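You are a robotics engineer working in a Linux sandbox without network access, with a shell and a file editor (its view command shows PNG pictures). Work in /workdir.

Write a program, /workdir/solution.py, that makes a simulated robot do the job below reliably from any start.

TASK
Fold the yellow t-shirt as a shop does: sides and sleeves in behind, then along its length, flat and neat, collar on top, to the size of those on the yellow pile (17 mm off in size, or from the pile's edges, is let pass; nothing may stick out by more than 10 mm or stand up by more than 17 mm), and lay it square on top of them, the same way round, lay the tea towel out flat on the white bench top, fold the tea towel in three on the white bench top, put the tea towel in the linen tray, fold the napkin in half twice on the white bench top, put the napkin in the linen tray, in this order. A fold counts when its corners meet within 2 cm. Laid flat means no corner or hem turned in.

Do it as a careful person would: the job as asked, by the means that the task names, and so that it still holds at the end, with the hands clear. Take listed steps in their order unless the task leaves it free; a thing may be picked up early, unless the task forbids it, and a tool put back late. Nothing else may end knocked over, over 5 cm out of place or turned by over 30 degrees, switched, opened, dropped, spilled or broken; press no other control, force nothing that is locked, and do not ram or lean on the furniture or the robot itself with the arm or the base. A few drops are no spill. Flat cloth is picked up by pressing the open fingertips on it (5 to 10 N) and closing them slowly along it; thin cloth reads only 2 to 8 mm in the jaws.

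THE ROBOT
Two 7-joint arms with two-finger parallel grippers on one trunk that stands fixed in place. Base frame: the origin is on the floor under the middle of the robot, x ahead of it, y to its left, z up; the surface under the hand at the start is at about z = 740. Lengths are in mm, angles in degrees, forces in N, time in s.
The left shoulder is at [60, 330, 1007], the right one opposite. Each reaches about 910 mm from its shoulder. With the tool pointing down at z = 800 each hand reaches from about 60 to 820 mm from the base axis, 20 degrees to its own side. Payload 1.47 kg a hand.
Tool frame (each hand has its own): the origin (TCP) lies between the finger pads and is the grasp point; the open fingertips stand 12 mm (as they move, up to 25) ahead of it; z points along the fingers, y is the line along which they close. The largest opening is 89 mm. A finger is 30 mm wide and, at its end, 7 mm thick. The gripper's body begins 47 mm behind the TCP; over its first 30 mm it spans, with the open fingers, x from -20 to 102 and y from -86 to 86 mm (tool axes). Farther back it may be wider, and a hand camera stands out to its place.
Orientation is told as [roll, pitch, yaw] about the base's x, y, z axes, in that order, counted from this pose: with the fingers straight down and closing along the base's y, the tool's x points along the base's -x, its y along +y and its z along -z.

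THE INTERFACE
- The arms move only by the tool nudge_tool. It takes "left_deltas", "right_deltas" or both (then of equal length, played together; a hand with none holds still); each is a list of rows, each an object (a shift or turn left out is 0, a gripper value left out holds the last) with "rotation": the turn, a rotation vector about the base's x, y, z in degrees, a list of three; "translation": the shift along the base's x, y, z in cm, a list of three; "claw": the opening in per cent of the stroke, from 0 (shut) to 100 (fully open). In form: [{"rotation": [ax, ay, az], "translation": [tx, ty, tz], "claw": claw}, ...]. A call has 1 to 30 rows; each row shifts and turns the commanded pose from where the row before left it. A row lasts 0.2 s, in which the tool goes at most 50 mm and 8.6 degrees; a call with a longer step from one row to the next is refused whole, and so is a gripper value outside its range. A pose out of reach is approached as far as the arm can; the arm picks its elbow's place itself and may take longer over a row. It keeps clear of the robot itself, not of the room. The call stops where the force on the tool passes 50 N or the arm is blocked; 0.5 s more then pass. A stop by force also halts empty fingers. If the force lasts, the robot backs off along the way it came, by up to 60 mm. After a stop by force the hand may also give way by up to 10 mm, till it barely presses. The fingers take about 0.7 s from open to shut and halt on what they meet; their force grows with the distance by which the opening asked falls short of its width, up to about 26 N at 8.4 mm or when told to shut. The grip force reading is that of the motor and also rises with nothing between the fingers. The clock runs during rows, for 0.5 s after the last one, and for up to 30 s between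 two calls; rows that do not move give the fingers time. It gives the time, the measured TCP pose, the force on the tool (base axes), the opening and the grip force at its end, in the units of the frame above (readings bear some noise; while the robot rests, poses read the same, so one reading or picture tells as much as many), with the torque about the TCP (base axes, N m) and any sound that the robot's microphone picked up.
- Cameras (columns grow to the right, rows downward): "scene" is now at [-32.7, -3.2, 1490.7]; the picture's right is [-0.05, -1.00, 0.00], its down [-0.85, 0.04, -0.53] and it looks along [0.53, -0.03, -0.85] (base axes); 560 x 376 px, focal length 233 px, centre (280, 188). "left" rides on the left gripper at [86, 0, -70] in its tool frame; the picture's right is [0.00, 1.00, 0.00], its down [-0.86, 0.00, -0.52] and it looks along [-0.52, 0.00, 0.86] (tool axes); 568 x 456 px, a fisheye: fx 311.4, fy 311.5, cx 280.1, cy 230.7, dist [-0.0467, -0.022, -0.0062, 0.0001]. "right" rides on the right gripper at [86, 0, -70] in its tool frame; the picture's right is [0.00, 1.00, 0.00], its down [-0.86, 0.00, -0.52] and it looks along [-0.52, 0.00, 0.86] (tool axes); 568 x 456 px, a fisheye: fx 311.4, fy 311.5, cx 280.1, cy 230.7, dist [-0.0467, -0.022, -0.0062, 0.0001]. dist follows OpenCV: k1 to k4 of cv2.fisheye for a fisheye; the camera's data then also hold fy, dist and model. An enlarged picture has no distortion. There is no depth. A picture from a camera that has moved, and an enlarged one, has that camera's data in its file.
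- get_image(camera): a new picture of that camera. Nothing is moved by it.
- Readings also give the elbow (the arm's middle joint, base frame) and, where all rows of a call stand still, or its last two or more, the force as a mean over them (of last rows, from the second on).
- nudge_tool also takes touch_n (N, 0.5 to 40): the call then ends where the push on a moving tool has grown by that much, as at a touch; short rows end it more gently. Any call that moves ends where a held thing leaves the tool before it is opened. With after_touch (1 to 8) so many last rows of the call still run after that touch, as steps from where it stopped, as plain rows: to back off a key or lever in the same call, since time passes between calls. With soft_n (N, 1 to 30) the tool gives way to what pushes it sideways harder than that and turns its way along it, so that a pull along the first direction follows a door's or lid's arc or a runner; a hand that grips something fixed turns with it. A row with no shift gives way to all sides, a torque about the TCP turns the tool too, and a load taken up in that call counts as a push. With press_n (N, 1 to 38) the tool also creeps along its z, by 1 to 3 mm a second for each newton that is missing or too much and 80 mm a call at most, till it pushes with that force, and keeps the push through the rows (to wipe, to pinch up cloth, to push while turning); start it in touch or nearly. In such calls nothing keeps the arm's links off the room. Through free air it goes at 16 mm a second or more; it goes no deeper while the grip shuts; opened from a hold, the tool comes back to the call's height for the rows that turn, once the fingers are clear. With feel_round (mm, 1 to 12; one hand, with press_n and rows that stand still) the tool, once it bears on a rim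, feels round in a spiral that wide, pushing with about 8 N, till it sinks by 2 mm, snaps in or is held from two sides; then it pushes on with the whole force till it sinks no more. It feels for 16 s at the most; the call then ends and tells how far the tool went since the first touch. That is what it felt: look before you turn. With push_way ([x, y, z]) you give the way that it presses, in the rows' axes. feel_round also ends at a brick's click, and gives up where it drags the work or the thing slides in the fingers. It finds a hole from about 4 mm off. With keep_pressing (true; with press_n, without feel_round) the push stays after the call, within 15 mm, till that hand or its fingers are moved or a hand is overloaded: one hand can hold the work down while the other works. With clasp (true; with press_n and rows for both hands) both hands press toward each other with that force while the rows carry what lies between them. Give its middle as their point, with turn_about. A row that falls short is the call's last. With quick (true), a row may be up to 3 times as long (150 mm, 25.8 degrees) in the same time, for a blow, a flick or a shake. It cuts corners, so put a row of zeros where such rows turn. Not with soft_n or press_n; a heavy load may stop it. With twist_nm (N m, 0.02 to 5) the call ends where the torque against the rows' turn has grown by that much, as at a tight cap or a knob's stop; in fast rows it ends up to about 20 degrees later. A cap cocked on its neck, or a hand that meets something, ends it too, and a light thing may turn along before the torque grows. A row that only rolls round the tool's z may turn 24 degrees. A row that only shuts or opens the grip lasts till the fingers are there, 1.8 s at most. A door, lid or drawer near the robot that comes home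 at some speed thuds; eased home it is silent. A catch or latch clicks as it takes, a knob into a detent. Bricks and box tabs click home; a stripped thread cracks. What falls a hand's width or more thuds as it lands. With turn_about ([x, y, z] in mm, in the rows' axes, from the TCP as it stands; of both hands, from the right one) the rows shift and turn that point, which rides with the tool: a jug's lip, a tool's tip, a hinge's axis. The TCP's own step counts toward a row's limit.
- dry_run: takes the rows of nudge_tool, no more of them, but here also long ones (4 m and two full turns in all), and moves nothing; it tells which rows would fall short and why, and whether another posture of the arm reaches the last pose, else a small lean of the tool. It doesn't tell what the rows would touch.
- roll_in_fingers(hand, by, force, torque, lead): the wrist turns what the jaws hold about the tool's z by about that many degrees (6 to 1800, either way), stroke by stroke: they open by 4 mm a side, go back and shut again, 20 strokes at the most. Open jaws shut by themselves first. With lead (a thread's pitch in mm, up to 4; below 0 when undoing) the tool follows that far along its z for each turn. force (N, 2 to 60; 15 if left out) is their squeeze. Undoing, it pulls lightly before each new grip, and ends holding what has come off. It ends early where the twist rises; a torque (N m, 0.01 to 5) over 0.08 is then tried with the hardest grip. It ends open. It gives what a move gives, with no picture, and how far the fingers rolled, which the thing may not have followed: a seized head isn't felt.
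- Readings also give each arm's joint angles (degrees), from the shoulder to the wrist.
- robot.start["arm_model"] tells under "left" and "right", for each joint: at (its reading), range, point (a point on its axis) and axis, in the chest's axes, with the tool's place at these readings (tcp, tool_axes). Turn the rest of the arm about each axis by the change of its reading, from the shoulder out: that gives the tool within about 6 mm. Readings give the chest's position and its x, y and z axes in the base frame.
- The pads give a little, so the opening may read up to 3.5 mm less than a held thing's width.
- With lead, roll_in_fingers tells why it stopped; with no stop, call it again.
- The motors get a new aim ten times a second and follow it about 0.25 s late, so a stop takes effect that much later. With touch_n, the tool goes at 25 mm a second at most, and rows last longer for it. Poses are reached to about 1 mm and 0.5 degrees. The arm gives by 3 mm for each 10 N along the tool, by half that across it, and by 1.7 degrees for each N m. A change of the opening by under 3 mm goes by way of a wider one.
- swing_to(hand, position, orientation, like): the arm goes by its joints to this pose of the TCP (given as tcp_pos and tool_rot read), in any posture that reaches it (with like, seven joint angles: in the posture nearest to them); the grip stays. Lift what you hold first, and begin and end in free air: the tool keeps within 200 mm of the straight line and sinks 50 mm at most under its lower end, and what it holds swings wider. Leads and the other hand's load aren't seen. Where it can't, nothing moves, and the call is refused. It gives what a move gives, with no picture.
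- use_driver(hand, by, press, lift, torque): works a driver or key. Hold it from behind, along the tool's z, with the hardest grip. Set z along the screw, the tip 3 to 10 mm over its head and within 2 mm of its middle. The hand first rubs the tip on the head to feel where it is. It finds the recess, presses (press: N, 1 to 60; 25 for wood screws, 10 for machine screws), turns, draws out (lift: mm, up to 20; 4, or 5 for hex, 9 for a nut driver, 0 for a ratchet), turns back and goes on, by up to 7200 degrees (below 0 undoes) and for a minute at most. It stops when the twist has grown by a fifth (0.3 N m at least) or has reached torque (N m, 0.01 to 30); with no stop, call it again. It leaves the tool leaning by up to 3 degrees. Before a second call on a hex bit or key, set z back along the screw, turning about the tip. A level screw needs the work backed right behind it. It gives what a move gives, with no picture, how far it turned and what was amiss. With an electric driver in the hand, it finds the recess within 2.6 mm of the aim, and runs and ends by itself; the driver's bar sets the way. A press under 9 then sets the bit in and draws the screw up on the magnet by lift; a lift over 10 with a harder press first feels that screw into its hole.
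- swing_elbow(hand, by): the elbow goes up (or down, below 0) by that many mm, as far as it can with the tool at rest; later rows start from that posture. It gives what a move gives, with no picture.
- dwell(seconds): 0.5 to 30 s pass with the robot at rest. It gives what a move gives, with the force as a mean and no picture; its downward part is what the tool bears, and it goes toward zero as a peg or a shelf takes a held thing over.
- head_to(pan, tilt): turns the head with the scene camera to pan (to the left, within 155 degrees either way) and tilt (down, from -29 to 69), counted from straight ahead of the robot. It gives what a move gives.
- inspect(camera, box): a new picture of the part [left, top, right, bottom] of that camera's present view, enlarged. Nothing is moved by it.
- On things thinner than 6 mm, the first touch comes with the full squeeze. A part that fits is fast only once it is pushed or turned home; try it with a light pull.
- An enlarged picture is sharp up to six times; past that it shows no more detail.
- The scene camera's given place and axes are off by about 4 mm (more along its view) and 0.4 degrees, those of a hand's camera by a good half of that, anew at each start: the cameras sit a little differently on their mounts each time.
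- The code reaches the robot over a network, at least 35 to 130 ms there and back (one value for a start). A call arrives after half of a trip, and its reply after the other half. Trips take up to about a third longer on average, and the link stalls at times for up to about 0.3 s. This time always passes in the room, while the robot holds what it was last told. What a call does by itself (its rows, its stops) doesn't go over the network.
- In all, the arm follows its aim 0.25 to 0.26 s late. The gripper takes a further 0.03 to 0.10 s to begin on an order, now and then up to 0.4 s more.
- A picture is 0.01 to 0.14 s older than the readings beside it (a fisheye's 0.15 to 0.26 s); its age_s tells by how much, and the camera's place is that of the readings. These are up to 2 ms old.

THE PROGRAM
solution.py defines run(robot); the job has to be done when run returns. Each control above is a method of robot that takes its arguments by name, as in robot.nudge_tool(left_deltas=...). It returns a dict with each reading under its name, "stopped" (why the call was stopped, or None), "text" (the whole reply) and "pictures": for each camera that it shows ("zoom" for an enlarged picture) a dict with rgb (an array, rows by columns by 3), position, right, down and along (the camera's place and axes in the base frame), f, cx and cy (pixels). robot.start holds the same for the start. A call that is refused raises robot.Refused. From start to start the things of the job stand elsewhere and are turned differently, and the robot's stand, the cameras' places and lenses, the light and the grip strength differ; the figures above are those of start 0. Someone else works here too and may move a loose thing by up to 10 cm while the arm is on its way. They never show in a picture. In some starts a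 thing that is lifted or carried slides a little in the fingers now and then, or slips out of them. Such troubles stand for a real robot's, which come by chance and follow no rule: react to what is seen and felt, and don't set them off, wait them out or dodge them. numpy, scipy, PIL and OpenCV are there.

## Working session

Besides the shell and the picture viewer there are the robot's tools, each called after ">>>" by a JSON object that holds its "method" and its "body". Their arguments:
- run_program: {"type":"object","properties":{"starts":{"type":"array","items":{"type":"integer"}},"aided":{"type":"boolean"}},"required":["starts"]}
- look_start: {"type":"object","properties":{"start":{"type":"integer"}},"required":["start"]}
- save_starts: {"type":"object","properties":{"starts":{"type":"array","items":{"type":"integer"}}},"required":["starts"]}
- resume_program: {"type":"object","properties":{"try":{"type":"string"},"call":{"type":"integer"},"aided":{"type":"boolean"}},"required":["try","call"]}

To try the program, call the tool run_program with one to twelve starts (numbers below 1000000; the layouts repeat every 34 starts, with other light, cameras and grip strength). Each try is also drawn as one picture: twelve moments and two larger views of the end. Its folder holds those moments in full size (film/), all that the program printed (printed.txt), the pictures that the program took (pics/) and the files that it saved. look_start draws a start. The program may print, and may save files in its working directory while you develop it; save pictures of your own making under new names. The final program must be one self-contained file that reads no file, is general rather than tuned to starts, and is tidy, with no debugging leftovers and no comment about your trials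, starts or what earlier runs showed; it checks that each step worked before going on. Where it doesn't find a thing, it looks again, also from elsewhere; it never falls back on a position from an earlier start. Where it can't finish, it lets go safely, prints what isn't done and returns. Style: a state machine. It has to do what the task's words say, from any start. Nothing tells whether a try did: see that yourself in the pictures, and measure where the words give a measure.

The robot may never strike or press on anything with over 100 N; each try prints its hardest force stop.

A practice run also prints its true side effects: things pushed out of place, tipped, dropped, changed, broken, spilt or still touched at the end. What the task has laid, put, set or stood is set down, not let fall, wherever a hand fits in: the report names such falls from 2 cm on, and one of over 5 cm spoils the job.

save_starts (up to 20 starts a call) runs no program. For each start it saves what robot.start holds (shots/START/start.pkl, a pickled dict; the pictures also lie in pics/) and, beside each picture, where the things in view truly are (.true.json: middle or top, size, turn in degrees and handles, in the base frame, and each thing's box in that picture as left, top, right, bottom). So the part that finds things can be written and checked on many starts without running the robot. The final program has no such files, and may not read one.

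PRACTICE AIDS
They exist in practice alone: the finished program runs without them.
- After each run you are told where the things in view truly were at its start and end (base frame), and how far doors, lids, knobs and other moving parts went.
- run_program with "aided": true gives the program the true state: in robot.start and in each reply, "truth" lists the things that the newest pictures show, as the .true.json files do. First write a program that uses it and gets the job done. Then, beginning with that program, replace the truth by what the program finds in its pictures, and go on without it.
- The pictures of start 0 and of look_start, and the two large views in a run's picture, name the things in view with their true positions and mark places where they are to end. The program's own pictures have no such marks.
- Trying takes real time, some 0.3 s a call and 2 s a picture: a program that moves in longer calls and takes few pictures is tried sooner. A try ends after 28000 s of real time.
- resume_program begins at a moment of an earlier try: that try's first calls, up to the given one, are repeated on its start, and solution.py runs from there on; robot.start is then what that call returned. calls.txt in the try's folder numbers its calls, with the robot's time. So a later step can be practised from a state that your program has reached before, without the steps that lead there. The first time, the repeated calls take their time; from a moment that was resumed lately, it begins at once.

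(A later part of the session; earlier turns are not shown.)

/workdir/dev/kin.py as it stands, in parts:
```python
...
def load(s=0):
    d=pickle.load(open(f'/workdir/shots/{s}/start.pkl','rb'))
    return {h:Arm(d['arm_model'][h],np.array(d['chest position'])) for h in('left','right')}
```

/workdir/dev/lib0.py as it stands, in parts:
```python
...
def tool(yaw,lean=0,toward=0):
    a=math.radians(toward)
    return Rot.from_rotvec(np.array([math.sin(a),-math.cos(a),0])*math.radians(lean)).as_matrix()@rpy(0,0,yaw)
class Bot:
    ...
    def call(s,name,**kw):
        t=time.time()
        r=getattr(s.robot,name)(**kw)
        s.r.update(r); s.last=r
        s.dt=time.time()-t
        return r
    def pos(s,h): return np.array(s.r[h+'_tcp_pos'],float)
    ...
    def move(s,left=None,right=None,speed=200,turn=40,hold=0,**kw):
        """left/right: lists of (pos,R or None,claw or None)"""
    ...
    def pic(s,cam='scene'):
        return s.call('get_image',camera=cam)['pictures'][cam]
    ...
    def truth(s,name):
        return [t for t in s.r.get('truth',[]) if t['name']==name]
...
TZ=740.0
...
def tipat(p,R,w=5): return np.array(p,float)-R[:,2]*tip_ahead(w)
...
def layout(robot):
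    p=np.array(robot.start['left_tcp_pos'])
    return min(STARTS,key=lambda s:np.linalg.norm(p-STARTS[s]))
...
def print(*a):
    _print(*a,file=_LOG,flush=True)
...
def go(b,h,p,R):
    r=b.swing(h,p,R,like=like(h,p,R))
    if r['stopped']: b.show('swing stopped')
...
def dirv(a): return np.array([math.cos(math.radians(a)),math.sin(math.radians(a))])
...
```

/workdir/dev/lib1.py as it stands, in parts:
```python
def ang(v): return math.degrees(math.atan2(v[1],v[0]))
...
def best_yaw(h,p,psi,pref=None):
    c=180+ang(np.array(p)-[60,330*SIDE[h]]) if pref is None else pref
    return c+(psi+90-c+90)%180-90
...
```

```bash
cd /workdir; cat dev/lib1.py; cat dev/e6.py; cat dev/v.py; cat dev/vw.py; cat dev/lay.py; cat dev/mk.sh
```

```text
def ang(v): return math.degrees(math.atan2(v[1],v[0]))
def wrap(a): return (a+180)%360-180
def best_yaw(h,p,psi,pref=None):
    c=180+ang(np.array(p)-[60,330*SIDE[h]]) if pref is None else pref
    return c+(psi+90-c+90)%180-90
def grip(b,G,op,thick=1,force=6,step=6,clear=4,swing=True,z0=TZ):
    """G hand->(xy,yaw)"""
    pct=op/.89; zc=z0+thick+tip_ahead(op)
    for h,(xy,y) in G.items():
        if swing: go(b,h,[*xy,zc+70],tool(y))
    if not swing: b.move(**{h:([*xy,zc+60],tool(y),pct) for h,(xy,y) in G.items()},speed=240)
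    b.move(**{h:([*xy,zc+clear],tool(y),pct) for h,(xy,y) in G.items()},speed=130,hold=1)
    n=max(1,round(op/step))
    rows=[{'translation':[0,0,0]}]*(5+clear//3)+[{'claw':float(v),'translation':[0,0,-.01]} for v in np.linspace(pct,0,n+1)[1:]]+[{'translation':[0,0,0]}]*2
    r=b.call('nudge_tool',**{h+'_deltas':rows for h in G},press_n=force)
    print('grip',round(b.r['clock']),round(time.time()-b.t0),[(h,b.r[h+'_gripper_width'],b.r[h+'_gripper_force'],b.r[h+'_ft_force'][2],b.pos(h)[2]) for h in G],r['stopped'])
def path(b,W,**kw):
    """W list of {hand:(xy,z,yaw,lean,toward)}"""
    r=b.move(**{h:[reach(h,[*w[h][0],TZ+w[h][1]],tool(*w[h][2:])) for w in W] for h in W[0]},**kw)
    if r['stopped']: b.show('path stopped')
def let_go(b,hands,back,op=30):
    b.move(**{h:(None,None,op/.89) for h in hands},hold=2)
    b.move(**{h:[(b.pos(h)+[*(back*.5),15],),(b.pos(h)+[*back,90],)] for h in hands},speed=150)
def corners(b,name,tag='',pic=True):
    if pic: b.pic()
    t=b.truth(name)[0]; c=np.array(t['own_corners'])
    print('##',tag,name,round(b.r['clock']),round(time.time()-b.t0),c.astype(int).tolist(),'top',t['top_z'],'open',t['lies_open'],'d01,12,23,30',[round(np.linalg.norm(c[i]-c[(i+1)%4])) for i in range(4)]); return c[:,:2]
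def tray_pose(b):
    t=b.truth('tray')[0]; return np.array(t['top'][:2]),t['yaw']
def ang(v): return math.degrees(math.atan2(v[1],v[0]))
def shirt_pose(b):
    t=tr(b,'yellow t-shirt'); c=np.array(t['corners'])[:,:2]; m=c.mean(0)
    e=[c[1]-c[0]+c[2]-c[3],c[3]-c[0]+c[2]-c[1]]; n=np.array(t['neck'][:2])-m
    A=[ang(s*v) for v in e for s in(1,-1)]; a=max(A,key=lambda a:dirv(a)@n)
    print('pose',m,a); return m,a
def shirt(b,V):
    pc,pa=pile(b); print('pile',pc,pa)
    xh,yc=sides(b,V); g=V.get('g',68); gr=V.get('gr',68)
    pts={'left':(xh+214,yc+g),'right':(xh+214,yc-gr)}; Y={'left':-90,'right':90}; off={'left':g,'right':-gr}
    tuck(b,pts,180,Y,60,[(-25,60,0),(-90,150,0),(-150,240,0)],None,thick=8,clear=14)
    def F(m,phi,z,l=0,hands=HANDS): return {h:reach(h,[*(m+dirv(phi+90)*off[h]),TZ+z],tool(Y[h]+phi,l,phi)) for h in hands}
    def path(L,**kw):
        W=[F(*a) for a in L]; b.move(**{h:[w[h] for w in W] for h in W[0]},**kw)
    if V['mode']=='land':
        phi=V['phi']; d=dirv(phi); c=pc+V['shift']
        path([(c+d*125,phi,290)],speed=120,turn=25); b.show('over'); b.pic()
        path([(c+d*115,phi,250),(c-d*10,phi,140,10),(c-d*75,phi,75,25),(c-d*90,phi,64,25)],speed=100); b.show('laid'); b.pic()
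        if V.get('turn'):
            L=[(c+(pc-c)*f-dirv(phi+(pa-phi)*f)*90,phi+(pa-phi)*f,64,25) for f in(.25,.5,.75,1)]; path(L,speed=50,turn=15); b.show('turned'); c=pc; phi=pa; d=dirv(pa)
        b.move(left=(None,None,45),right=(None,None,45),hold=2)
        path([(c-d*120,phi,90,25),(c-d*130,phi,200,0)],speed=150)
    else:
        # trailer path of the rear point, backwards from the goal
        gv=np.array([-92.,-gr]); r=np.linalg.norm(gv); Lr=(r*r+86**2)/r; dg=ang(-gv)
        h1=pa+dg; h0=V['h0']; rt=V['rt']
        rear=pc+dirv(h1)*(Lr-r); P=[(rear,h1)]
        rear=rear+dirv(h1)*15; P.append((rear,h1))
        for hh in np.linspace(h1,h0,6)[1:]:
            rear=rear+dirv((hh+P[-1][1])/2)*rt*math.radians(abs(hh-P[-1][1])); P.append((rear,hh))
        while True:
            rear=rear+dirv(h0)*30; P.append((rear,h0)); q=rear-dirv(h0)*Lr-pc
            if q@dirv(pa+90)>95+V['gap']: break
        P=P[::-1]; G=[(re-dirv(hh)*Lr,hh-dg) for re,hh in P]; print(G)
        q,phi=G[0]; d=dirv(phi); m=q+dirv(phi+90)*gr
        path([(m+d*150,phi,240)],speed=120,turn=25); b.show('over')
        path([(m+d*150,phi,205),(m+d*60,phi,120,10),(m,phi,V['z0'],15)],speed=100); b.show('laid'); b.pic()
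        b.move(left=(None,None,45),hold=2); b.move(left=(b.pos('left')+[-15,15,120],),speed=150); park(b,['left']); lookat(b,*(pc+[0,120]),200,300)
        n=len(G); W=[reach('right',[*q,TZ+(V['z0'] if i<n-6 else 64)],tool(90+phi,15 if i<n-2 else 25,phi)) for i,(q,phi) in enumerate(G)]
        b.move(right=W[1:n-5],speed=70,turn=20); b.show('half'); lookat(b,*(pc+[0,120]),200,300); tr(b,'yellow t-shirt')
        b.move(right=W[n-5:],speed=70,turn=20); b.show('there'); lookat(b,*pc,160,200)
        b.move(right=(None,None,45),hold=2); q=G[-1][0]; d=dirv(pa)
        b.move(right=[reach('right',[*(q-d*30),TZ+90],tool(90+pa,25,pa)),reach('right',[*(q-d*40),TZ+200],tool(90+pa))],speed=150)
    park(b,['left']); go(b,'right',[400,-620,1050],tool(180)); lookat(b,*pc,170,170)
    m,a=shirt_pose(b); print('pile',pile(b) if b.truth('folded yellow t-shirt') else None)
    slide(b,'right',m,90+a,pc,90+pa,800,force=V.get('f',2))
    go(b,'right',[400,-620,1050],tool(180)); lookat(b,*pc,170,170); shirt_pose(b); print('pile',pile(b) if b.truth('folded yellow t-shirt') else None)
def own(b,name):
    t=tr(b,name); return np.array(t['own_corners'])
def corner_grip(b,G,op=80,force=3,inset=22,**kw):
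    """G hand->(corner xy, azimuth pointing inward)"""
    def yaw(a): return 180+(a-180+90)%180-90
    pinch(b,{h:(np.array(p)+dirv(a)*inset,tool(yaw(a))) for h,(p,a) in G.items()},op,thick=0,force=force,**kw)
def towel(b,V):
    t=tr(b,'tea towel',0); D,C,B,A=np.array(t['own_corners'])[:,:2]
    away(b)
    if V['mode']=='corner':
        pinch(b,{'right':(A+[16,14],tool(135))},60,thick=1)
        b.move(right=[([A[0]+30,A[1]+40,900],),([400,200,1100],),([380,60,1300],tool(200))],speed=200); b.show('hang'); b.pic('right'); tr(b,'tea towel')
        b.move(right=[([400,200,1200],),([400,-180,810],),([400,-260,775],)],speed=200); b.move(right=(None,None,50),hold=2); b.move(right=([400,-280,900],))
    else:
        pinch(b,{'right':(A+[16,14],tool(135)),'left':(C+[-10,-12],tool(135))},60,thick=1,clear=14)
        b.move(right=[([A[0]+30,A[1]-50,900],),([450,-190,1080],tool(180))],left=[([C[0],C[1]-60,900],),([450,200,1080],tool(180))],speed=200); b.show('hang'); tr(b,'tea towel')
        b.move(right=([450,-270,1080],),left=([450,280,1080],),touch_n=2); b.show('stretch'); tr(b,'tea towel')
        yl,yr=b.pos('left')[1]-5,b.pos('right')[1]+5
        b.move(right=[([600,yr,1030],),([370,yr,800],),([330,yr,775],)],left=[([600,yl,1030],),([370,yl,800],),([330,yl,775],)],speed=150)
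        b.move(right=(None,None,50),left=(None,None,50),hold=2); b.move(right=([330,yr,900],),left=([330,yl,900],))
    park(b); lookat(b,420,20,230,380); tr(b,'tea towel')
def napkin(b,V):
    c=np.array(tr(b,'napkin',0)['own_corners'])[:,:2]; m=c.mean(0); a=ang(c[3]-c[0])
    edge=b.truth('white bench top')[0]['top'][0]-370
    away(b)
    g=np.array([edge+135-V['over'],0])
    slide(b,'right',m,90+a,[400,-60],90,741,force=V['f'],speed=V['v'])
    park(b,['right']); lookat(b,400,0,220,260); c=own(b,'napkin')[:,:2]; m=c.mean(0); a=ang(c[3]-c[0]+c[2]-c[1])
    if V['mode']=='corners':
        for k,h in((3,'left'),(2,'right'),(0,'right'),(1,'left'),(3,'left'),(2,'right')):
            c=own(b,'napkin')[:,:2]; m=c.mean(0)
            corner_grip(b,{h:(c[k],ang(m-c[k]))},force=V['cf'],last=V['cf']); p=b.pos(h); o=np.r_[(c[k]-m)/190,0]
            b.move(**{h:(p+[0,0,50]-o*15,)},speed=80); b.show('RESULT'); b.pic(h)
            b.move(**{h:(p+[0,0,6]+o*8,)},speed=80); b.move(**{h:(None,None,50)},hold=2); b.move(**{h:(p+[0,0,100]+o*20,)}); park(b,[h])
        lookat(b,400,0,220,260); c=own(b,'napkin')[:,:2]; m=c.mean(0); a=ang(c[3]-c[0]+c[2]-c[1])
    else:
        slide(b,'right',m,90+a,g,90,741,force=V['f'],speed=V['v']); park(b,['right']); lookat(b,*g,220,260)
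        c=own(b,'napkin')[:,:2]; m=c.mean(0); a=ang(c[3]-c[0]+c[2]-c[1])
    d=dirv(a)
    tuck(b,{'left':m-d*(135-V['over']-12 if V['mode']!='corners' else 115),'right':m+d*112},a+90,{'left':a,'right':a+180} if 0 else {'left':a+180,'right':a+180},V['op'],[(-20,50,0),(-110,135,0)],[(0,22,20),(20,9,20)],thick=1,cam='scene',seq=True)
    park(b); lookat(b,*m,220,260); tr(b,'napkin')
def run(robot):
    b=Bot(robot); L=layout(robot); print('layout',L)
    S=dict(op=32,lean=30,w=90)
    f,V={0:(shirt,dict(S,mode='land',phi=35,shift=[0,0],turn=1)),
       3:(shirt,dict(S,mode='land',phi=45,shift=[0,0])),
       8:(shirt,dict(S,mode='drag',h0=95,rt=100,gap=10,z0=80)),
       29:(shirt,dict(S,mode='drag',h0=90,rt=100,gap=10,z0=90,gr=35,g=75)),
       2:(shirt,dict(S,mode='drag',h0=100,rt=70,gap=10,z0=80)),
       1:(towel,dict(mode='corner')),
       11:(towel,dict(mode='diag')),
       17:(napkin,dict(mode='over',op=40,over=20,f=2,v=50)),
       24:(napkin,dict(mode='corners',op=40,over=20,f=3,v=80,cf=3)),
       }[L]
    begin(b); f(b,V); b.show('end')
# v.py cols scale kinds[:lo:hi] rundir-globs...   (kinds e.g. zoom,left)
import sys,glob,os; sys.path.insert(0,'/workdir/dev')
from mont import mont
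cols=int(sys.argv[1]); sc=float(sys.argv[2]); spec=sys.argv[3].split(':'); kinds=spec[0].split(',')
F=[];L=[]
for r in sys.argv[4:]:
    a=r.split('_')
    for d in sorted(glob.glob(f'/workdir/runs/{int(a[0]):03d}_start'+(a[1] if len(a)>1 else '*')),key=lambda d:int(d.split('start')[1].split('_')[0])):
        fs=[f for f in sorted(glob.glob(d+'/pics/*.png'),key=lambda f:int(os.path.basename(f).split('_')[0])) if os.path.basename(f)[:-4].split('_')[1] in kinds and int(os.path.basename(f).split('_')[0])>0]
        if len(spec)==2: fs=[fs[int(i)] for i in spec[1].split(',') if -len(fs)<=int(i)<len(fs)]
        elif len(spec)==3: fs=fs[int(spec[1]) if spec[1] else None:int(spec[2]) if spec[2] else None]
        for f in fs: F.append(f); L.append(d.split('start')[1]+':'+os.path.basename(f).split('_')[0])
mont(F,cols,'/workdir/view/a.png',scale=sc,labels=L); print(len(F))
import sys,json,glob,os; sys.path.insert(0,'/workdir/dev')
import numpy as np, cv2
from lib0 import project
from mont import mont
def loadpic(f):
    f=f.replace('.png','')
    c=json.load(open(f+'.json'))
    for k in('position','right','down','along'): c[k]=np.array(c[k])
    c['rgb']=cv2.imread(f+'.png')[:,:,::-1].copy()
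    return c
def top(c,x0,x1,y0,y1,z=742,res=1.0,grid=50):
    xs=np.arange(x1,x0,-res); ys=np.arange(y1,y0,-res)
    X,Y=np.meshgrid(xs,ys,indexing='ij')
    uv=project(c,np.stack([X.ravel(),Y.ravel(),np.full(X.size,z)],1)).reshape(*X.shape,2).astype(np.float32)
    im=cv2.remap(np.ascontiguousarray(c['rgb'][:,:,::-1]),uv[...,0]-.5,uv[...,1]-.5,cv2.INTER_CUBIC)
    if grid:
        for x in range(int(np.ceil(x0/grid)*grid),int(x1),grid):
            cv2.putText(im,str(x),(0,int((x1-x)/res)+4),0,.35,(0,0,0),1)
            for y in range(int(np.ceil(y0/grid)*grid),int(y1),grid):
                cv2.drawMarker(im,(int((y1-y)/res),int((x1-x)/res)),(0,0,200),cv2.MARKER_CROSS,5,1)
        for y in range(int(np.ceil(y0/grid)*grid),int(y1),grid):
            cv2.putText(im,str(y),(int((y1-y)/res)-12,10),0,.35,(0,0,0),1)
    return im
if __name__=='__main__':
    # vw.py cols scale kinds run [run...]
    cols=int(sys.argv[1]); sc=float(sys.argv[2]); kinds=sys.argv[3].split(',')
    F=[];L=[]
    for r in sys.argv[4:]:
        lo,hi=1,9999
        if ':' in r: r,lo,hi=r.split(':'); lo=int(lo); hi=int(hi)
        d=sorted(glob.glob(f'/workdir/runs/{int(r):03d}_*'))[0]
        for f in sorted(glob.glob(d+'/pics/*.png'),key=lambda f:int(os.path.basename(f).split('_')[0])):
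            n,k=os.path.basename(f)[:-4].split('_')[:2]
            if k in kinds and lo<=int(n)<=hi: F.append(f); L.append(f'{r}:{n}')
    mont(F,cols,'/workdir/view/a.png',scale=sc,labels=L); print(len(F),L)
import json,glob,numpy as np
def things(s):
    R={}
    for f in glob.glob(f'/workdir/shots/{s}/pics/*.true.json'):
        T=json.load(open(f)); T=T if isinstance(T,list) else T.get('things',T)
        for t in T: R[(t['name'],str(t.get('centre',t.get('top'))))]=t
    return list(R.values())
if __name__=='__main__':
  for s in range(34):
    T=things(s)
    n=[t for t in T if t['name']=='napkin']; p=[t for t in T if t['name'].startswith('folded')]
    bn=[t for t in T if 'bench' in t['name']][0]
    o=f"{s} bench {bn['top'][:2]}"
    if n:
        c=np.array(n[0]['own_corners'])[:,:2]; m=c.mean(0); e=c[3]-c[0]; o+=f" nap {m.round()} {np.degrees(np.arctan2(e[1],e[0])):.0f} dS {np.linalg.norm(c-[60,-330],axis=1).min():.0f}"
    if p:
        t=max(p,key=lambda t:t['centre'][2]); o+=f" pile {t['centre'][:2]} {t['yaw']+90:.0f}"
    tr=[t for t in T if 'tray' in t['name']]
    if tr: o+=f" tray {tr[0].get('centre',tr[0].get('top'))[:2]} {tr[0].get('yaw')}"
    print(o.replace('.0',''))
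#!/bin/bash
cd /workdir; cat "$@" > solution.py; python3 -m py_compile solution.py && echo built
```

View /workdir/start0/pics/000_scene.png

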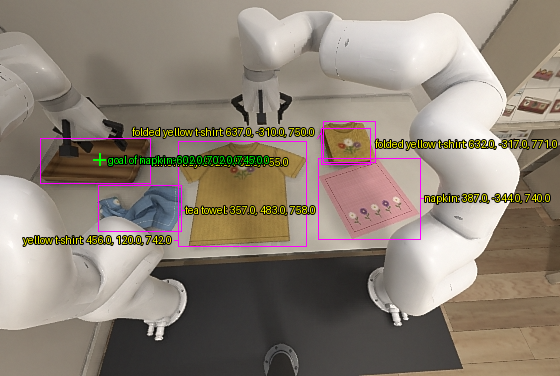

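```bash
cd /workdir; python3 dev/lay.py; cat shots/0/pics/000_scene.true.json | python3 -c "
import json,sys
T=json.load(sys.stdin); T=T if isinstance(T,list) else T.get('things',T)
for t in T: print(t)
"; ls runs/011_start4 runs/008_start8 runs/010_start31; ls shots/0/pics; nproc; free -g
```

```text
0 bench [565, 120] nap [ 388. -344.] 17 dS 176 pile [632, -317] 2 tray [602, 702] -95
1 bench [565, -30] nap [ 384. -475.] 4 dS 180 tray [652, 369] -4
2 bench [565, 70] nap [ 363. -372.] 16 dS 145 pile [754, -271] -11 tray [704, 574] -97
3 bench [565, 20] nap [ 367. -411.] -3 dS 189 pile [645, -354] 0 tray [746, 478] 84
4 bench [615, -30] nap [ 413. -451.] -2 dS 224 pile [828, -337] -9 tray [683, 450] -74
5 bench [565, 20] nap [ 376. -412.] -1 dS 191 pile [794, -233] -5 tray [640, 499] 96
6 bench [615, -30] nap [ 425. -462.] 6 dS 217 tray [765, 442] 61
7 bench [565, 70] nap [ 359. -361.] -9 dS 202 tray [726, 598] 84
8 bench [565, 20] nap [ 368. -408.] -7 dS 203 pile [650, -355] 3 tray [697, 553] 104
9 bench [565, 70] nap [ 345. -375.] 11 dS 140 tray [742, 691] 101
10 bench [565, 70] nap [ 334. -362.] 6 dS 155 tray [679, 525] -21
11 bench [565, -30] nap [ 386. -473.] -2 dS 196 tray [565, 643] -8
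12 bench [565, 70] nap [ 365. -383.] 4 dS 175 pile [730, -322] 34 tray [727, 635] -5
13 bench [615, -30] nap [ 435. -479.] 6 dS 228 tray [708, 449] -87
14 bench [615, -30] nap [ 396. -478.] 9 dS 186 tray [725, 579] -38
15 bench [565, 20] nap [ 399. -421.] 6 dS 192 tray [649, 594] -178
16 bench [565, -80] nap [ 385. -493.] 0 dS 192 tray [702, 487] -176
17 bench [565, 20] nap [ 384. -412.] 3 dS 188 tray [673, 612] -136
18 bench [565, 70] nap [ 399. -359.] 8 dS 205 tray [827, 401] 88
19 bench [565, -80] nap [ 342. -500.] 6 dS 143 pile [711, -428] 4 tray [731, 451] 163
20 bench [615, 20] nap [ 456. -398.] -4 dS 281 tray [659, 493] 97
21 bench [565, 20] nap [ 354. -412.] -11 dS 202 tray [775, 510] -96
22 bench [565, -80] nap [ 380. -545.] -13 dS 224 tray [706, 478] 80
23 bench [565, 70] nap [ 367. -362.] 3 dS 191 tray [743, 610] -86
24 bench [565, 20] nap [ 376. -420.] 11 dS 159 tray [723, 585] -21
25 bench [565, -80] nap [ 332. -492.] 2 dS 137 tray [719, 584] 4
26 bench [615, 20] nap [ 414. -415.] -4 dS 236 tray [775, 597] -149
27 bench [615, -80] nap [ 391. -523.] -3 dS 209 tray [727, 438] 24
28 bench [565, 70] nap [ 370. -380.] -17 dS 200 tray [731, 579] -32
29 bench [565, 70] nap [ 385. -369.] 9 dS 186 pile [653, -318] 6 tray [774, 616] -75
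30 bench [565, -30] nap [ 369. -484.] -14 dS 210 tray [731, 457] -76
31 bench [665, 70] nap [ 474. -366.] -13 dS 285 tray [713, 528] -99
32 bench [615, 70] nap [ 422. -372.] -13 dS 245 tray [766, 603] 135
33 bench [565, -30] nap [ 376. -459.] -9 dS 206 tray [698, 517] -14
{'name': 'yellow t-shirt', 'centre': [456.0, 120.0, 742.0], 'corners': [[225.0, 287.0, 742.0], [225.0, -46.0, 742.0], [571.0, -132.0, 743.0], [571.0, 372.0, 743.0]], 'top_z': 748.0, 'own_corners': [[225.0, 287.0, 742.0], [225.0, -46.0, 742.0], [571.0, -132.0, 743.0], [571.0, 372.0, 743.0]], 'lies_open': 1.0, 'neck': [659.0, 120.0, 742.0], 'box': [178, 141, 306, 246]}
{'name': 'tea towel', 'centre': [357.0, 483.0, 758.0], 'corners': [[313.0, 605.0, 741.0], [280.0, 355.0, 741.0], [442.0, 343.0, 756.0], [388.0, 618.0, 752.0]], 'top_z': 802.0, 'own_corners': [[300.0, 550.0, 741.0], [388.0, 618.0, 752.0], [407.0, 367.0, 741.0], [280.0, 355.0, 741.0]], 'lies_open': 0.28, 'box': [98, 185, 181, 231]}
{'name': 'white bench top', 'top': [565.0, 120.0, 740.0], 'size': [1620.0, 740.0], 'yaw': 90.0}
{'name': 'tray', 'top': [602.0, 702.0, 745.0], 'size': [338.0, 198.0], 'yaw': -95.0}
{'name': 'napkin', 'centre': [387.0, -344.0, 740.0], 'corners': [[219.0, -254.0, 740.0], [298.0, -513.0, 740.0], [555.0, -432.0, 740.0], [478.0, -177.0, 740.0]], 'top_z': 747.0, 'own_corners': [[219.0, -254.0, 740.0], [298.0, -513.0, 740.0], [555.0, -432.0, 740.0], [478.0, -177.0, 740.0]], 'lies_open': 1.0, 'box': [318, 158, 420, 239]}
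{'name': 'linen tray', 'centre': [602.0, 702.0, 755.0], 'size': [350.0, 210.0, 30.0], 'yaw': -95.0, 'tilt': 0, 'foot_top_z': [740.0, 770.0], 'box': [40, 138, 150, 183]}
{'name': 'folded yellow t-shirt', 'centre': [632.0, -317.0, 771.0], 'size': [189.0, 229.0, 21.0], 'yaw': -88.0, 'tilt': 0, 'foot_top_z': [761.0, 782.0], 'box': [323, 121, 375, 162]}
{'name': 'folded yellow t-shirt', 'centre': [637.0, -310.0, 750.0], 'size': [189.0, 229.0, 21.0], 'yaw': -91.0, 'tilt': 0, 'foot_top_z': [740.0, 761.0], 'box': [321, 128, 370, 164]}
runs/008_start8:
calls.txt
film.png
log.txt
printed.txt
solution.py

runs/010_start31:
calls.txt
film.png
log.txt
printed.txt
solution.py

runs/011_start4:
calls.txt
film
film.png
log.txt
pics
printed.txt
solution.py
000_left.json
000_left.png
000_left.true.json
000_right.json
000_right.png
000_right.true.json
000_scene.json
000_scene.png
000_scene.true.json
2
               total        used        free      shared  buff/cache   available
Mem:               3           0           3           0           0           3
Swap:              0           0           0
```

```bash
cd /workdir; cat dev/e7.py; cat dev/e9.py; cat runs/011_start4/log.txt | head -40; cat runs/011_start4/printed.txt | head -20; cat runs/011_start4/calls.txt | head -30
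```

```text
def ang(v): return math.degrees(math.atan2(v[1],v[0]))
def best_yaw(h,p,psi):
    az=ang(np.array(p)-[60,330*SIDE[h]]); c=180+az
    return c+(psi+90-c+90)%180-90
def nap(b,cam):
    b.pic(cam); t=b.truth('napkin')
    if not t: b.pic(); t=b.truth('napkin')
    return t[0]
def trial(b,h,p,psi,op=60,lean=0,force=7,step=6,lift=None,out=None,tag=''):
    yaw=best_yaw(h,p,psi); R=tool(yaw,lean,psi); pct=op/.89
    z=TZ+1+(op/2+7)*abs(math.sin(math.radians(lean)))
    P=tipat([*p,z],R,op)
    go(b,h,P+[0,0,50],R)
    b.move(**{h:(P+[0,0,4],R,pct)},speed=120,hold=2)
    n=max(1,round(op/step)); cl=np.linspace(pct,0,n+1)[1:]
    rows=[{'translation':[0,0,0]}]*7
    ax=np.array([math.sin(math.radians(psi)),-math.cos(math.radians(psi)),0])
    for i,v in enumerate(cl):
        r={'claw':float(v),'translation':[0,0,-.01]}
        if lift and i<len(lift): r['rotation']=(ax*lift[i]).tolist()
        rows.append(r)
    rows+=[{'translation':[0,0,0]}]*3
    r=b.call('nudge_tool',**{h+'_deltas':rows},press_n=force)
    w=b.r[h+'_gripper_width']; F=b.r[h+'_ft_force']; gf=b.r[h+'_gripper_force']; q=b.pos(h)
    b.move(**{h:(q+[0,0,45],)},speed=90)
    t=nap(b,h); held=t['top_z']>770
    o=np.r_[dirv(psi+180 if out is None else out),0]*(0 if out==999 else 1)
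    b.move(**{h:(q+[0,0,5]+o*12,)},speed=90); b.move(**{h:(None,None,40)},hold=2); b.move(**{h:(q+[0,0,70]+o*20,)},speed=120,hold=2)
    t2=nap(b,h)
    print('TRIAL',tag,'HELD' if held else 'miss','w',w,gf,'F',F,'z',q[2],'top',t['top_z'],'after',t2['top_z'],t2['lies_open'],r['stopped'],'real',round(time.time()-b.t0),b.r['clock'])
    return t2
def run(robot):
    b=Bot(robot); L=layout(robot); print('layout',L)
    b.scene=robot.start['pictures']['scene']; h='right'
    t=b.truth('napkin')[0]
    E=lambda **k:('edge',k)
    mode,V={20:E(op=60,lean=2.5,force=8,inset=10),31:E(op=40,lean=2.5,force=5,step=4,inset=8),32:E(op=50,lean=5,force=7,inset=10),
       13:E(op=60,lean=1.2,force=7,inset=20),6:E(op=60,lean=0,force=7,inset=24,lift=[0,0,0,-2,-2,-1,0,2,3,0]),4:E(op=50,lean=10,force=7,inset=10),
       15:E(op=70,lean=2.5,force=7,inset=5,obl=45),
       26:('mid',dict(op=60,force=5,d=45)),27:('mid',dict(op=60,force=5,d=-45)),
       14:('along',dict(op=70,force=7,inset=22)),22:('across',dict(op=80,force=7,inset=18)),18:('near',dict(op=50,force=6,inset=50))}[L]
    for k in range(6):
        c=np.array(t['own_corners'])[:,:2]; m=c.mean(0); a=ang(c[3]-c[0]+c[2]-c[1]); v=dict(V)
        if mode=='edge':
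            i,j,f=[(3,2,.15),(2,1,.2),(3,0,.35),(3,2,.6),(2,1,.7),(3,2,.85)][k]
            e=c[i]+(c[j]-c[i])*f; psi=ang(c[j]-c[i])+90
            if dirv(psi)@(m-e)<0: psi+=180
            p=e+dirv(psi)*v.pop('inset'); o=psi+180; psi+=v.pop('obl',0)*(1 if k%2 else -1)
            t=trial(b,h,p,psi,out=o,tag=k,**v)
        elif mode=='mid':
            u,w=[(70,70),(70,-70),(-50,-70),(20,0)][k%4]; d=v.pop('d')
            if k>=4: v['op']=36
            t=trial(b,h,m+dirv(a)*u+dirv(a+90)*w,a+d,out=999,tag=k,**v)
        else:
            i=[3,2,1][k%3]; psi=ang(m-c[i]); p=c[i]+dirv(psi)*v.pop('inset')
            if mode=='along': t=trial(b,h,p,psi,lean=[0,2.5][k%2],tag=k,**v)
            elif mode=='across': t=trial(b,h,p,psi+90,out=psi+180,tag=k,**v)
            else: t=trial(b,h,p,psi+90*(k%2),out=psi+180,tag=k,**v)
Z0={'translation':[0,0,0]}
def state(b,h,box=None):
    if box: b.zoom(h,box)
    else: b.pic(h)
    t=b.truth('napkin')[0]; c=np.array(t['own_corners'])
    return t,f"top {t['top_z']-740:.0f} open {t['lies_open']} "+str([round(np.linalg.norm(c[i]-c[(i+1)%4])) for i in range(4)])
def crows(a,c,step): 
    n=max(1,round(abs(a-c)/step)); return [{'claw':float(v)/.89,'translation':[0,0,-.01]} for v in np.linspace(a,c,n+1)[1:]]
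def down(b,h,p,psi,op,force,first=False):
    R=tool(best_yaw(h,p,psi)); z=TZ+1+tip_ahead(op)
    if first: go(b,h,[*p,z+50],R)
    else: b.move(**{h:([*p,z+35],R,op/.89)},speed=200,turn=42)
    b.move(**{h:([*p,z+4],R,op/.89)},speed=130,hold=1)
def up(b,h): b.move(**{h:(b.pos(h)+[0,0,35],)},speed=150)
def run(robot):
    b=Bot(robot); L=layout(robot); print('layout',L); h='right'
    b.scene=robot.start['pictures']['scene']; t=b.truth('napkin')[0]; rng=np.random.default_rng(L)
    def frame(t):
        c=np.array(t['own_corners'])[:,:2]; return c.mean(0),ang(c[3]-c[0]+c[2]-c[1])
    def press(rows,f): return b.call('nudge_tool',right_deltas=rows,press_n=f)
    m,a=frame(t)
    if L in(20,31,32):
        d={20:0,31:45,32:-45}[L]; p=m+dirv(a)*-60+dirv(a-90)*30; op=64
        down(b,h,p,a+d,op,6,True); press([Z0]*6,6); w=op; box=[130,130,430,370]
        for c in(56,48,40,32,22,10,22,36,50,64,76):
            press(crows(w,c,4)+[Z0],6); w=c; print(c,b.r['right_gripper_width'],b.r['right_ft_force'],state(b,h,box)[1])
        up(b,h); print('up',state(b,h)[1]); return
    for k in range(9):
        d={13:45,6:45,4:45,26:45,27:45,14:30,22:60,15:45,18:45}[L]
        op={13:36,6:50,4:70,26:86,27:60,14:60,22:60,15:60,18:60}[L]; f={27:3,15:10}.get(L,6); step={18:20}.get(L,5)
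        m,a=frame(t); p=m+dirv(a)*rng.uniform(-20,75)+dirv(a+90)*rng.uniform(-75,60)
        down(b,h,p,a+d,op,f,k==0); r=press([Z0]*6+crows(op,10,step)+[Z0],f); w1=b.r['right_gripper_width']
        s1=state(b,h)[1]
        press(crows(10,min(88,op+10),8)+[Z0],f); up(b,h); t,s2=state(b,h)
        print('T',k,'closed',w1,s1,'| undone',s2,r['stopped'])
        if t['top_z']>741 or t['lies_open']<.985:
            for dd in(0,90):
                down(b,h,p,a+dd,45,3); press([Z0]*6+crows(45,88,10)+[Z0],3); up(b,h)
            t,s2=state(b,h); print('   ironed',s2)
layout 4
T 0 closed 9.7 top 28 open 0.86 [269, 264, 209, 263] | undone top 48 open 0.9 [269, 263, 220, 245] None
   ironed top 11 open 0.97 [270, 268, 240, 269]
T 1 closed 10.1 top 30 open 0.82 [269, 230, 192, 268] | undone top 20 open 0.91 [270, 245, 231, 269] None
   ironed top 16 open 0.92 [270, 255, 226, 270]
T 2 closed 8.4 top 24 open 0.74 [259, 237, 168, 261] | undone top 17 open 0.9 [270, 254, 212, 268] None
   ironed top 15 open 0.91 [270, 255, 214, 269]
T 3 closed 9.1 top 42 open 0.73 [269, 206, 164, 266] | undone top 17 open 0.86 [270, 242, 209, 265] None
   ironed top 16 open 0.88 [269, 247, 210, 267]
T 4 closed 9.5 top 25 open 0.74 [267, 241, 147, 263] | undone top 19 open 0.83 [270, 248, 180, 267] None
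   ironed top 18 open 0.83 [269, 249, 181, 266]
T 5 closed 9.2 top 26 open 0.71 [269, 243, 120, 261] | undone top 19 open 0.79 [269, 246, 165, 265] None
   ironed top 19 open 0.8 [270, 250, 162, 264]
T 6 closed 9.9 top 27 open 0.66 [268, 250, 124, 237] | undone top 25 open 0.75 [269, 250, 150, 254] None
   ironed top 21 open 0.75 [268, 250, 148, 254]
T 7 closed 9.2 top 24 open 0.66 [269, 232, 105, 255] | undone top 21 open 0.73 [268, 246, 142, 253] None
   ironed top 21 open 0.73 [269, 247, 145, 252]
T 8 closed 9.5 top 31 open 0.68 [268, 246, 130, 224] | undone top 26 open 0.65 [269, 247, 113, 226] None
   ironed top 25 open 0.66 [269, 248, 122, 223]
1 4.0 s swing_to
2 5.2 s nudge_tool
3 10.0 s nudge_tool
4 10.1 s get_image
5 14.5 s nudge_tool
6 15.5 s nudge_tool
7 15.6 s get_image
8 17.4 s nudge_tool
9 18.6 s nudge_tool
10 22.2 s nudge_tool
11 23.2 s nudge_tool
12 26.2 s nudge_tool
13 27.4 s nudge_tool
14 31.0 s nudge_tool
15 32.0 s nudge_tool
16 32.1 s get_image
17 33.9 s nudge_tool
18 35.1 s nudge_tool
19 44.3 s nudge_tool
20 44.4 s get_image
21 47.2 s nudge_tool
22 48.2 s nudge_tool
23 48.3 s get_image
24 50.1 s nudge_tool
25 51.3 s nudge_tool
26 54.9 s nudge_tool
27 55.9 s nudge_tool
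28 58.7 s nudge_tool
29 59.9 s nudge_tool
30 63.5 s nudge_tool
```

```bash
cd /workdir; python3 dev/v.py 6 0.5 right 11_4 11_6 11_13; cat dev/mont.py
```

```text
81
import cv2, numpy as np, sys
def mont(files, cols, out, scale=1.0, labels=None, crop=None):
    ims=[]
    for i,f in enumerate(files):
        im=cv2.imread(f) if isinstance(f,str) else f.copy()
        if crop: im=im[crop[1]:crop[3],crop[0]:crop[2]]
        if scale!=1: im=cv2.resize(im,None,fx=scale,fy=scale,interpolation=cv2.INTER_CUBIC if scale>1 else cv2.INTER_AREA)
        im=np.ascontiguousarray(im)
        if labels: cv2.putText(im,str(labels[i]),(4,16),0,0.55,(0,0,255),2)
        ims.append(im)
    h=max(i.shape[0] for i in ims); w=max(i.shape[1] for i in ims)
    rows=(len(ims)+cols-1)//cols
    M=np.zeros((rows*h,cols*w,3),np.uint8)
    for k,im in enumerate(ims):
        M[k//cols*h:k//cols*h+im.shape[0],k%cols*w:k%cols*w+im.shape[1]]=im
    cv2.imwrite(out,M)
```

```bash
cd /workdir; cat > dev/e10.py <<'EOF'
Z0={'translation':[0,0,0]}
def state(b,h):
    b.pic(h)
    t=b.truth('napkin')
    if not t: b.pic(); t=b.truth('napkin')
    t=t[0]; c=np.array(t['own_corners'])
    return t,f"top {t['top_z']-740:.0f} open {t['lies_open']} "+str([round(np.linalg.norm(c[i]-c[(i+1)%4])) for i in range(4)])
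def trial(b,h,p,psi,op,force,step,lean=0,twist=0,shove=0,side=0,first=False):
    y=best_yaw(h,p,psi); R=tool(y,lean,y+180)
    P=tipat([*p,TZ+1+15*math.sin(math.radians(abs(lean)))],R,op)
    if first: go(b,h,P+[0,0,50],R)
    else: b.move(**{h:(P+[0,0,35],R,op/.89)},speed=200,turn=42)
    b.move(**{h:(P+[0,0,3],R,op/.89)},speed=130,hold=2)
    n=max(1,round((op-4)/step)); cl=np.linspace(op,4,n+1)[1:]
    tr=np.r_[dirv(psi)*shove+dirv(psi+90)*side,-.1]/10
    rows=[Z0]*7+[{'claw':float(v)/.89,'translation':tr.tolist(),'rotation':[0,0,twist]} for v in cl]+[{'translation':[0,0,-.01]}]*(3 if n<4 else 1)
    r=b.call('nudge_tool',**{h+'_deltas':rows},press_n=force); w1=b.r[h+'_gripper_width']; F=b.r[h+'_ft_force'][2]
    b.call('nudge_tool',**{h+'_deltas':[Z0,{'claw':0},Z0]},press_n=2.5); w=b.r[h+'_gripper_width']; gf=b.r[h+'_gripper_force']
    q=b.pos(h); b.move(**{h:(q+[0,0,20],)},speed=100)
    t,s=state(b,h)
    b.move(**{h:(q+[0,0,4],)},speed=100); b.move(**{h:(None,None,40)},hold=1); b.move(**{h:(q+[0,0,50],)},speed=200)
    return t,f"{'HELD' if t['top_z']>757 else 'miss'} w {w1} {w} gf {gf} F {F} {s} {r['stopped']}"
def run(robot):
    b=Bot(robot); L=layout(robot); h='right'
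    b.scene=robot.start['pictures']['scene']; t=b.truth('napkin')[0]
    d,V={4:(0,dict(op=88,force=7,step=90)),6:(90,dict(op=50,force=7,step=90)),13:(0,dict(op=88,force=10,step=3.9)),
      14:(45,dict(op=50,force=7,step=90)),15:(-45,dict(op=50,force=7,step=90)),18:(0,dict(op=56,force=7,step=10,lean=25)),
      20:(0,dict(op=56,force=7,step=10,twist=8)),22:(90,dict(op=56,force=7,step=14,shove=20)),26:(0,dict(op=56,force=14,step=10)),
      27:(0,dict(op=70,force=1.5,step=12)),31:(22,dict(op=70,force=7,step=12)),32:(45,dict(op=80,force=7,step=14))}[L]
    print('layout',L,d,V)
    try:
      for k,(u,v) in enumerate([(70,-65),(70,65),(-55,-65),(0,0)]):
        c=np.array(t['own_corners'])[:,:2]; m=c.mean(0); a=ang(c[3]-c[0]+c[2]-c[1])
        t,s=trial(b,h,m+dirv(a)*u+dirv(a+90)*v,a+d,first=k==0,**V); t,s2=state(b,h); print(k,s,'|',s2)
    except Exception as e: print('EXC',repr(e)[:200])
EOF
dev/mk.sh dev/lib0.py dev/lib1.py dev/e10.py
```

```text
built
```

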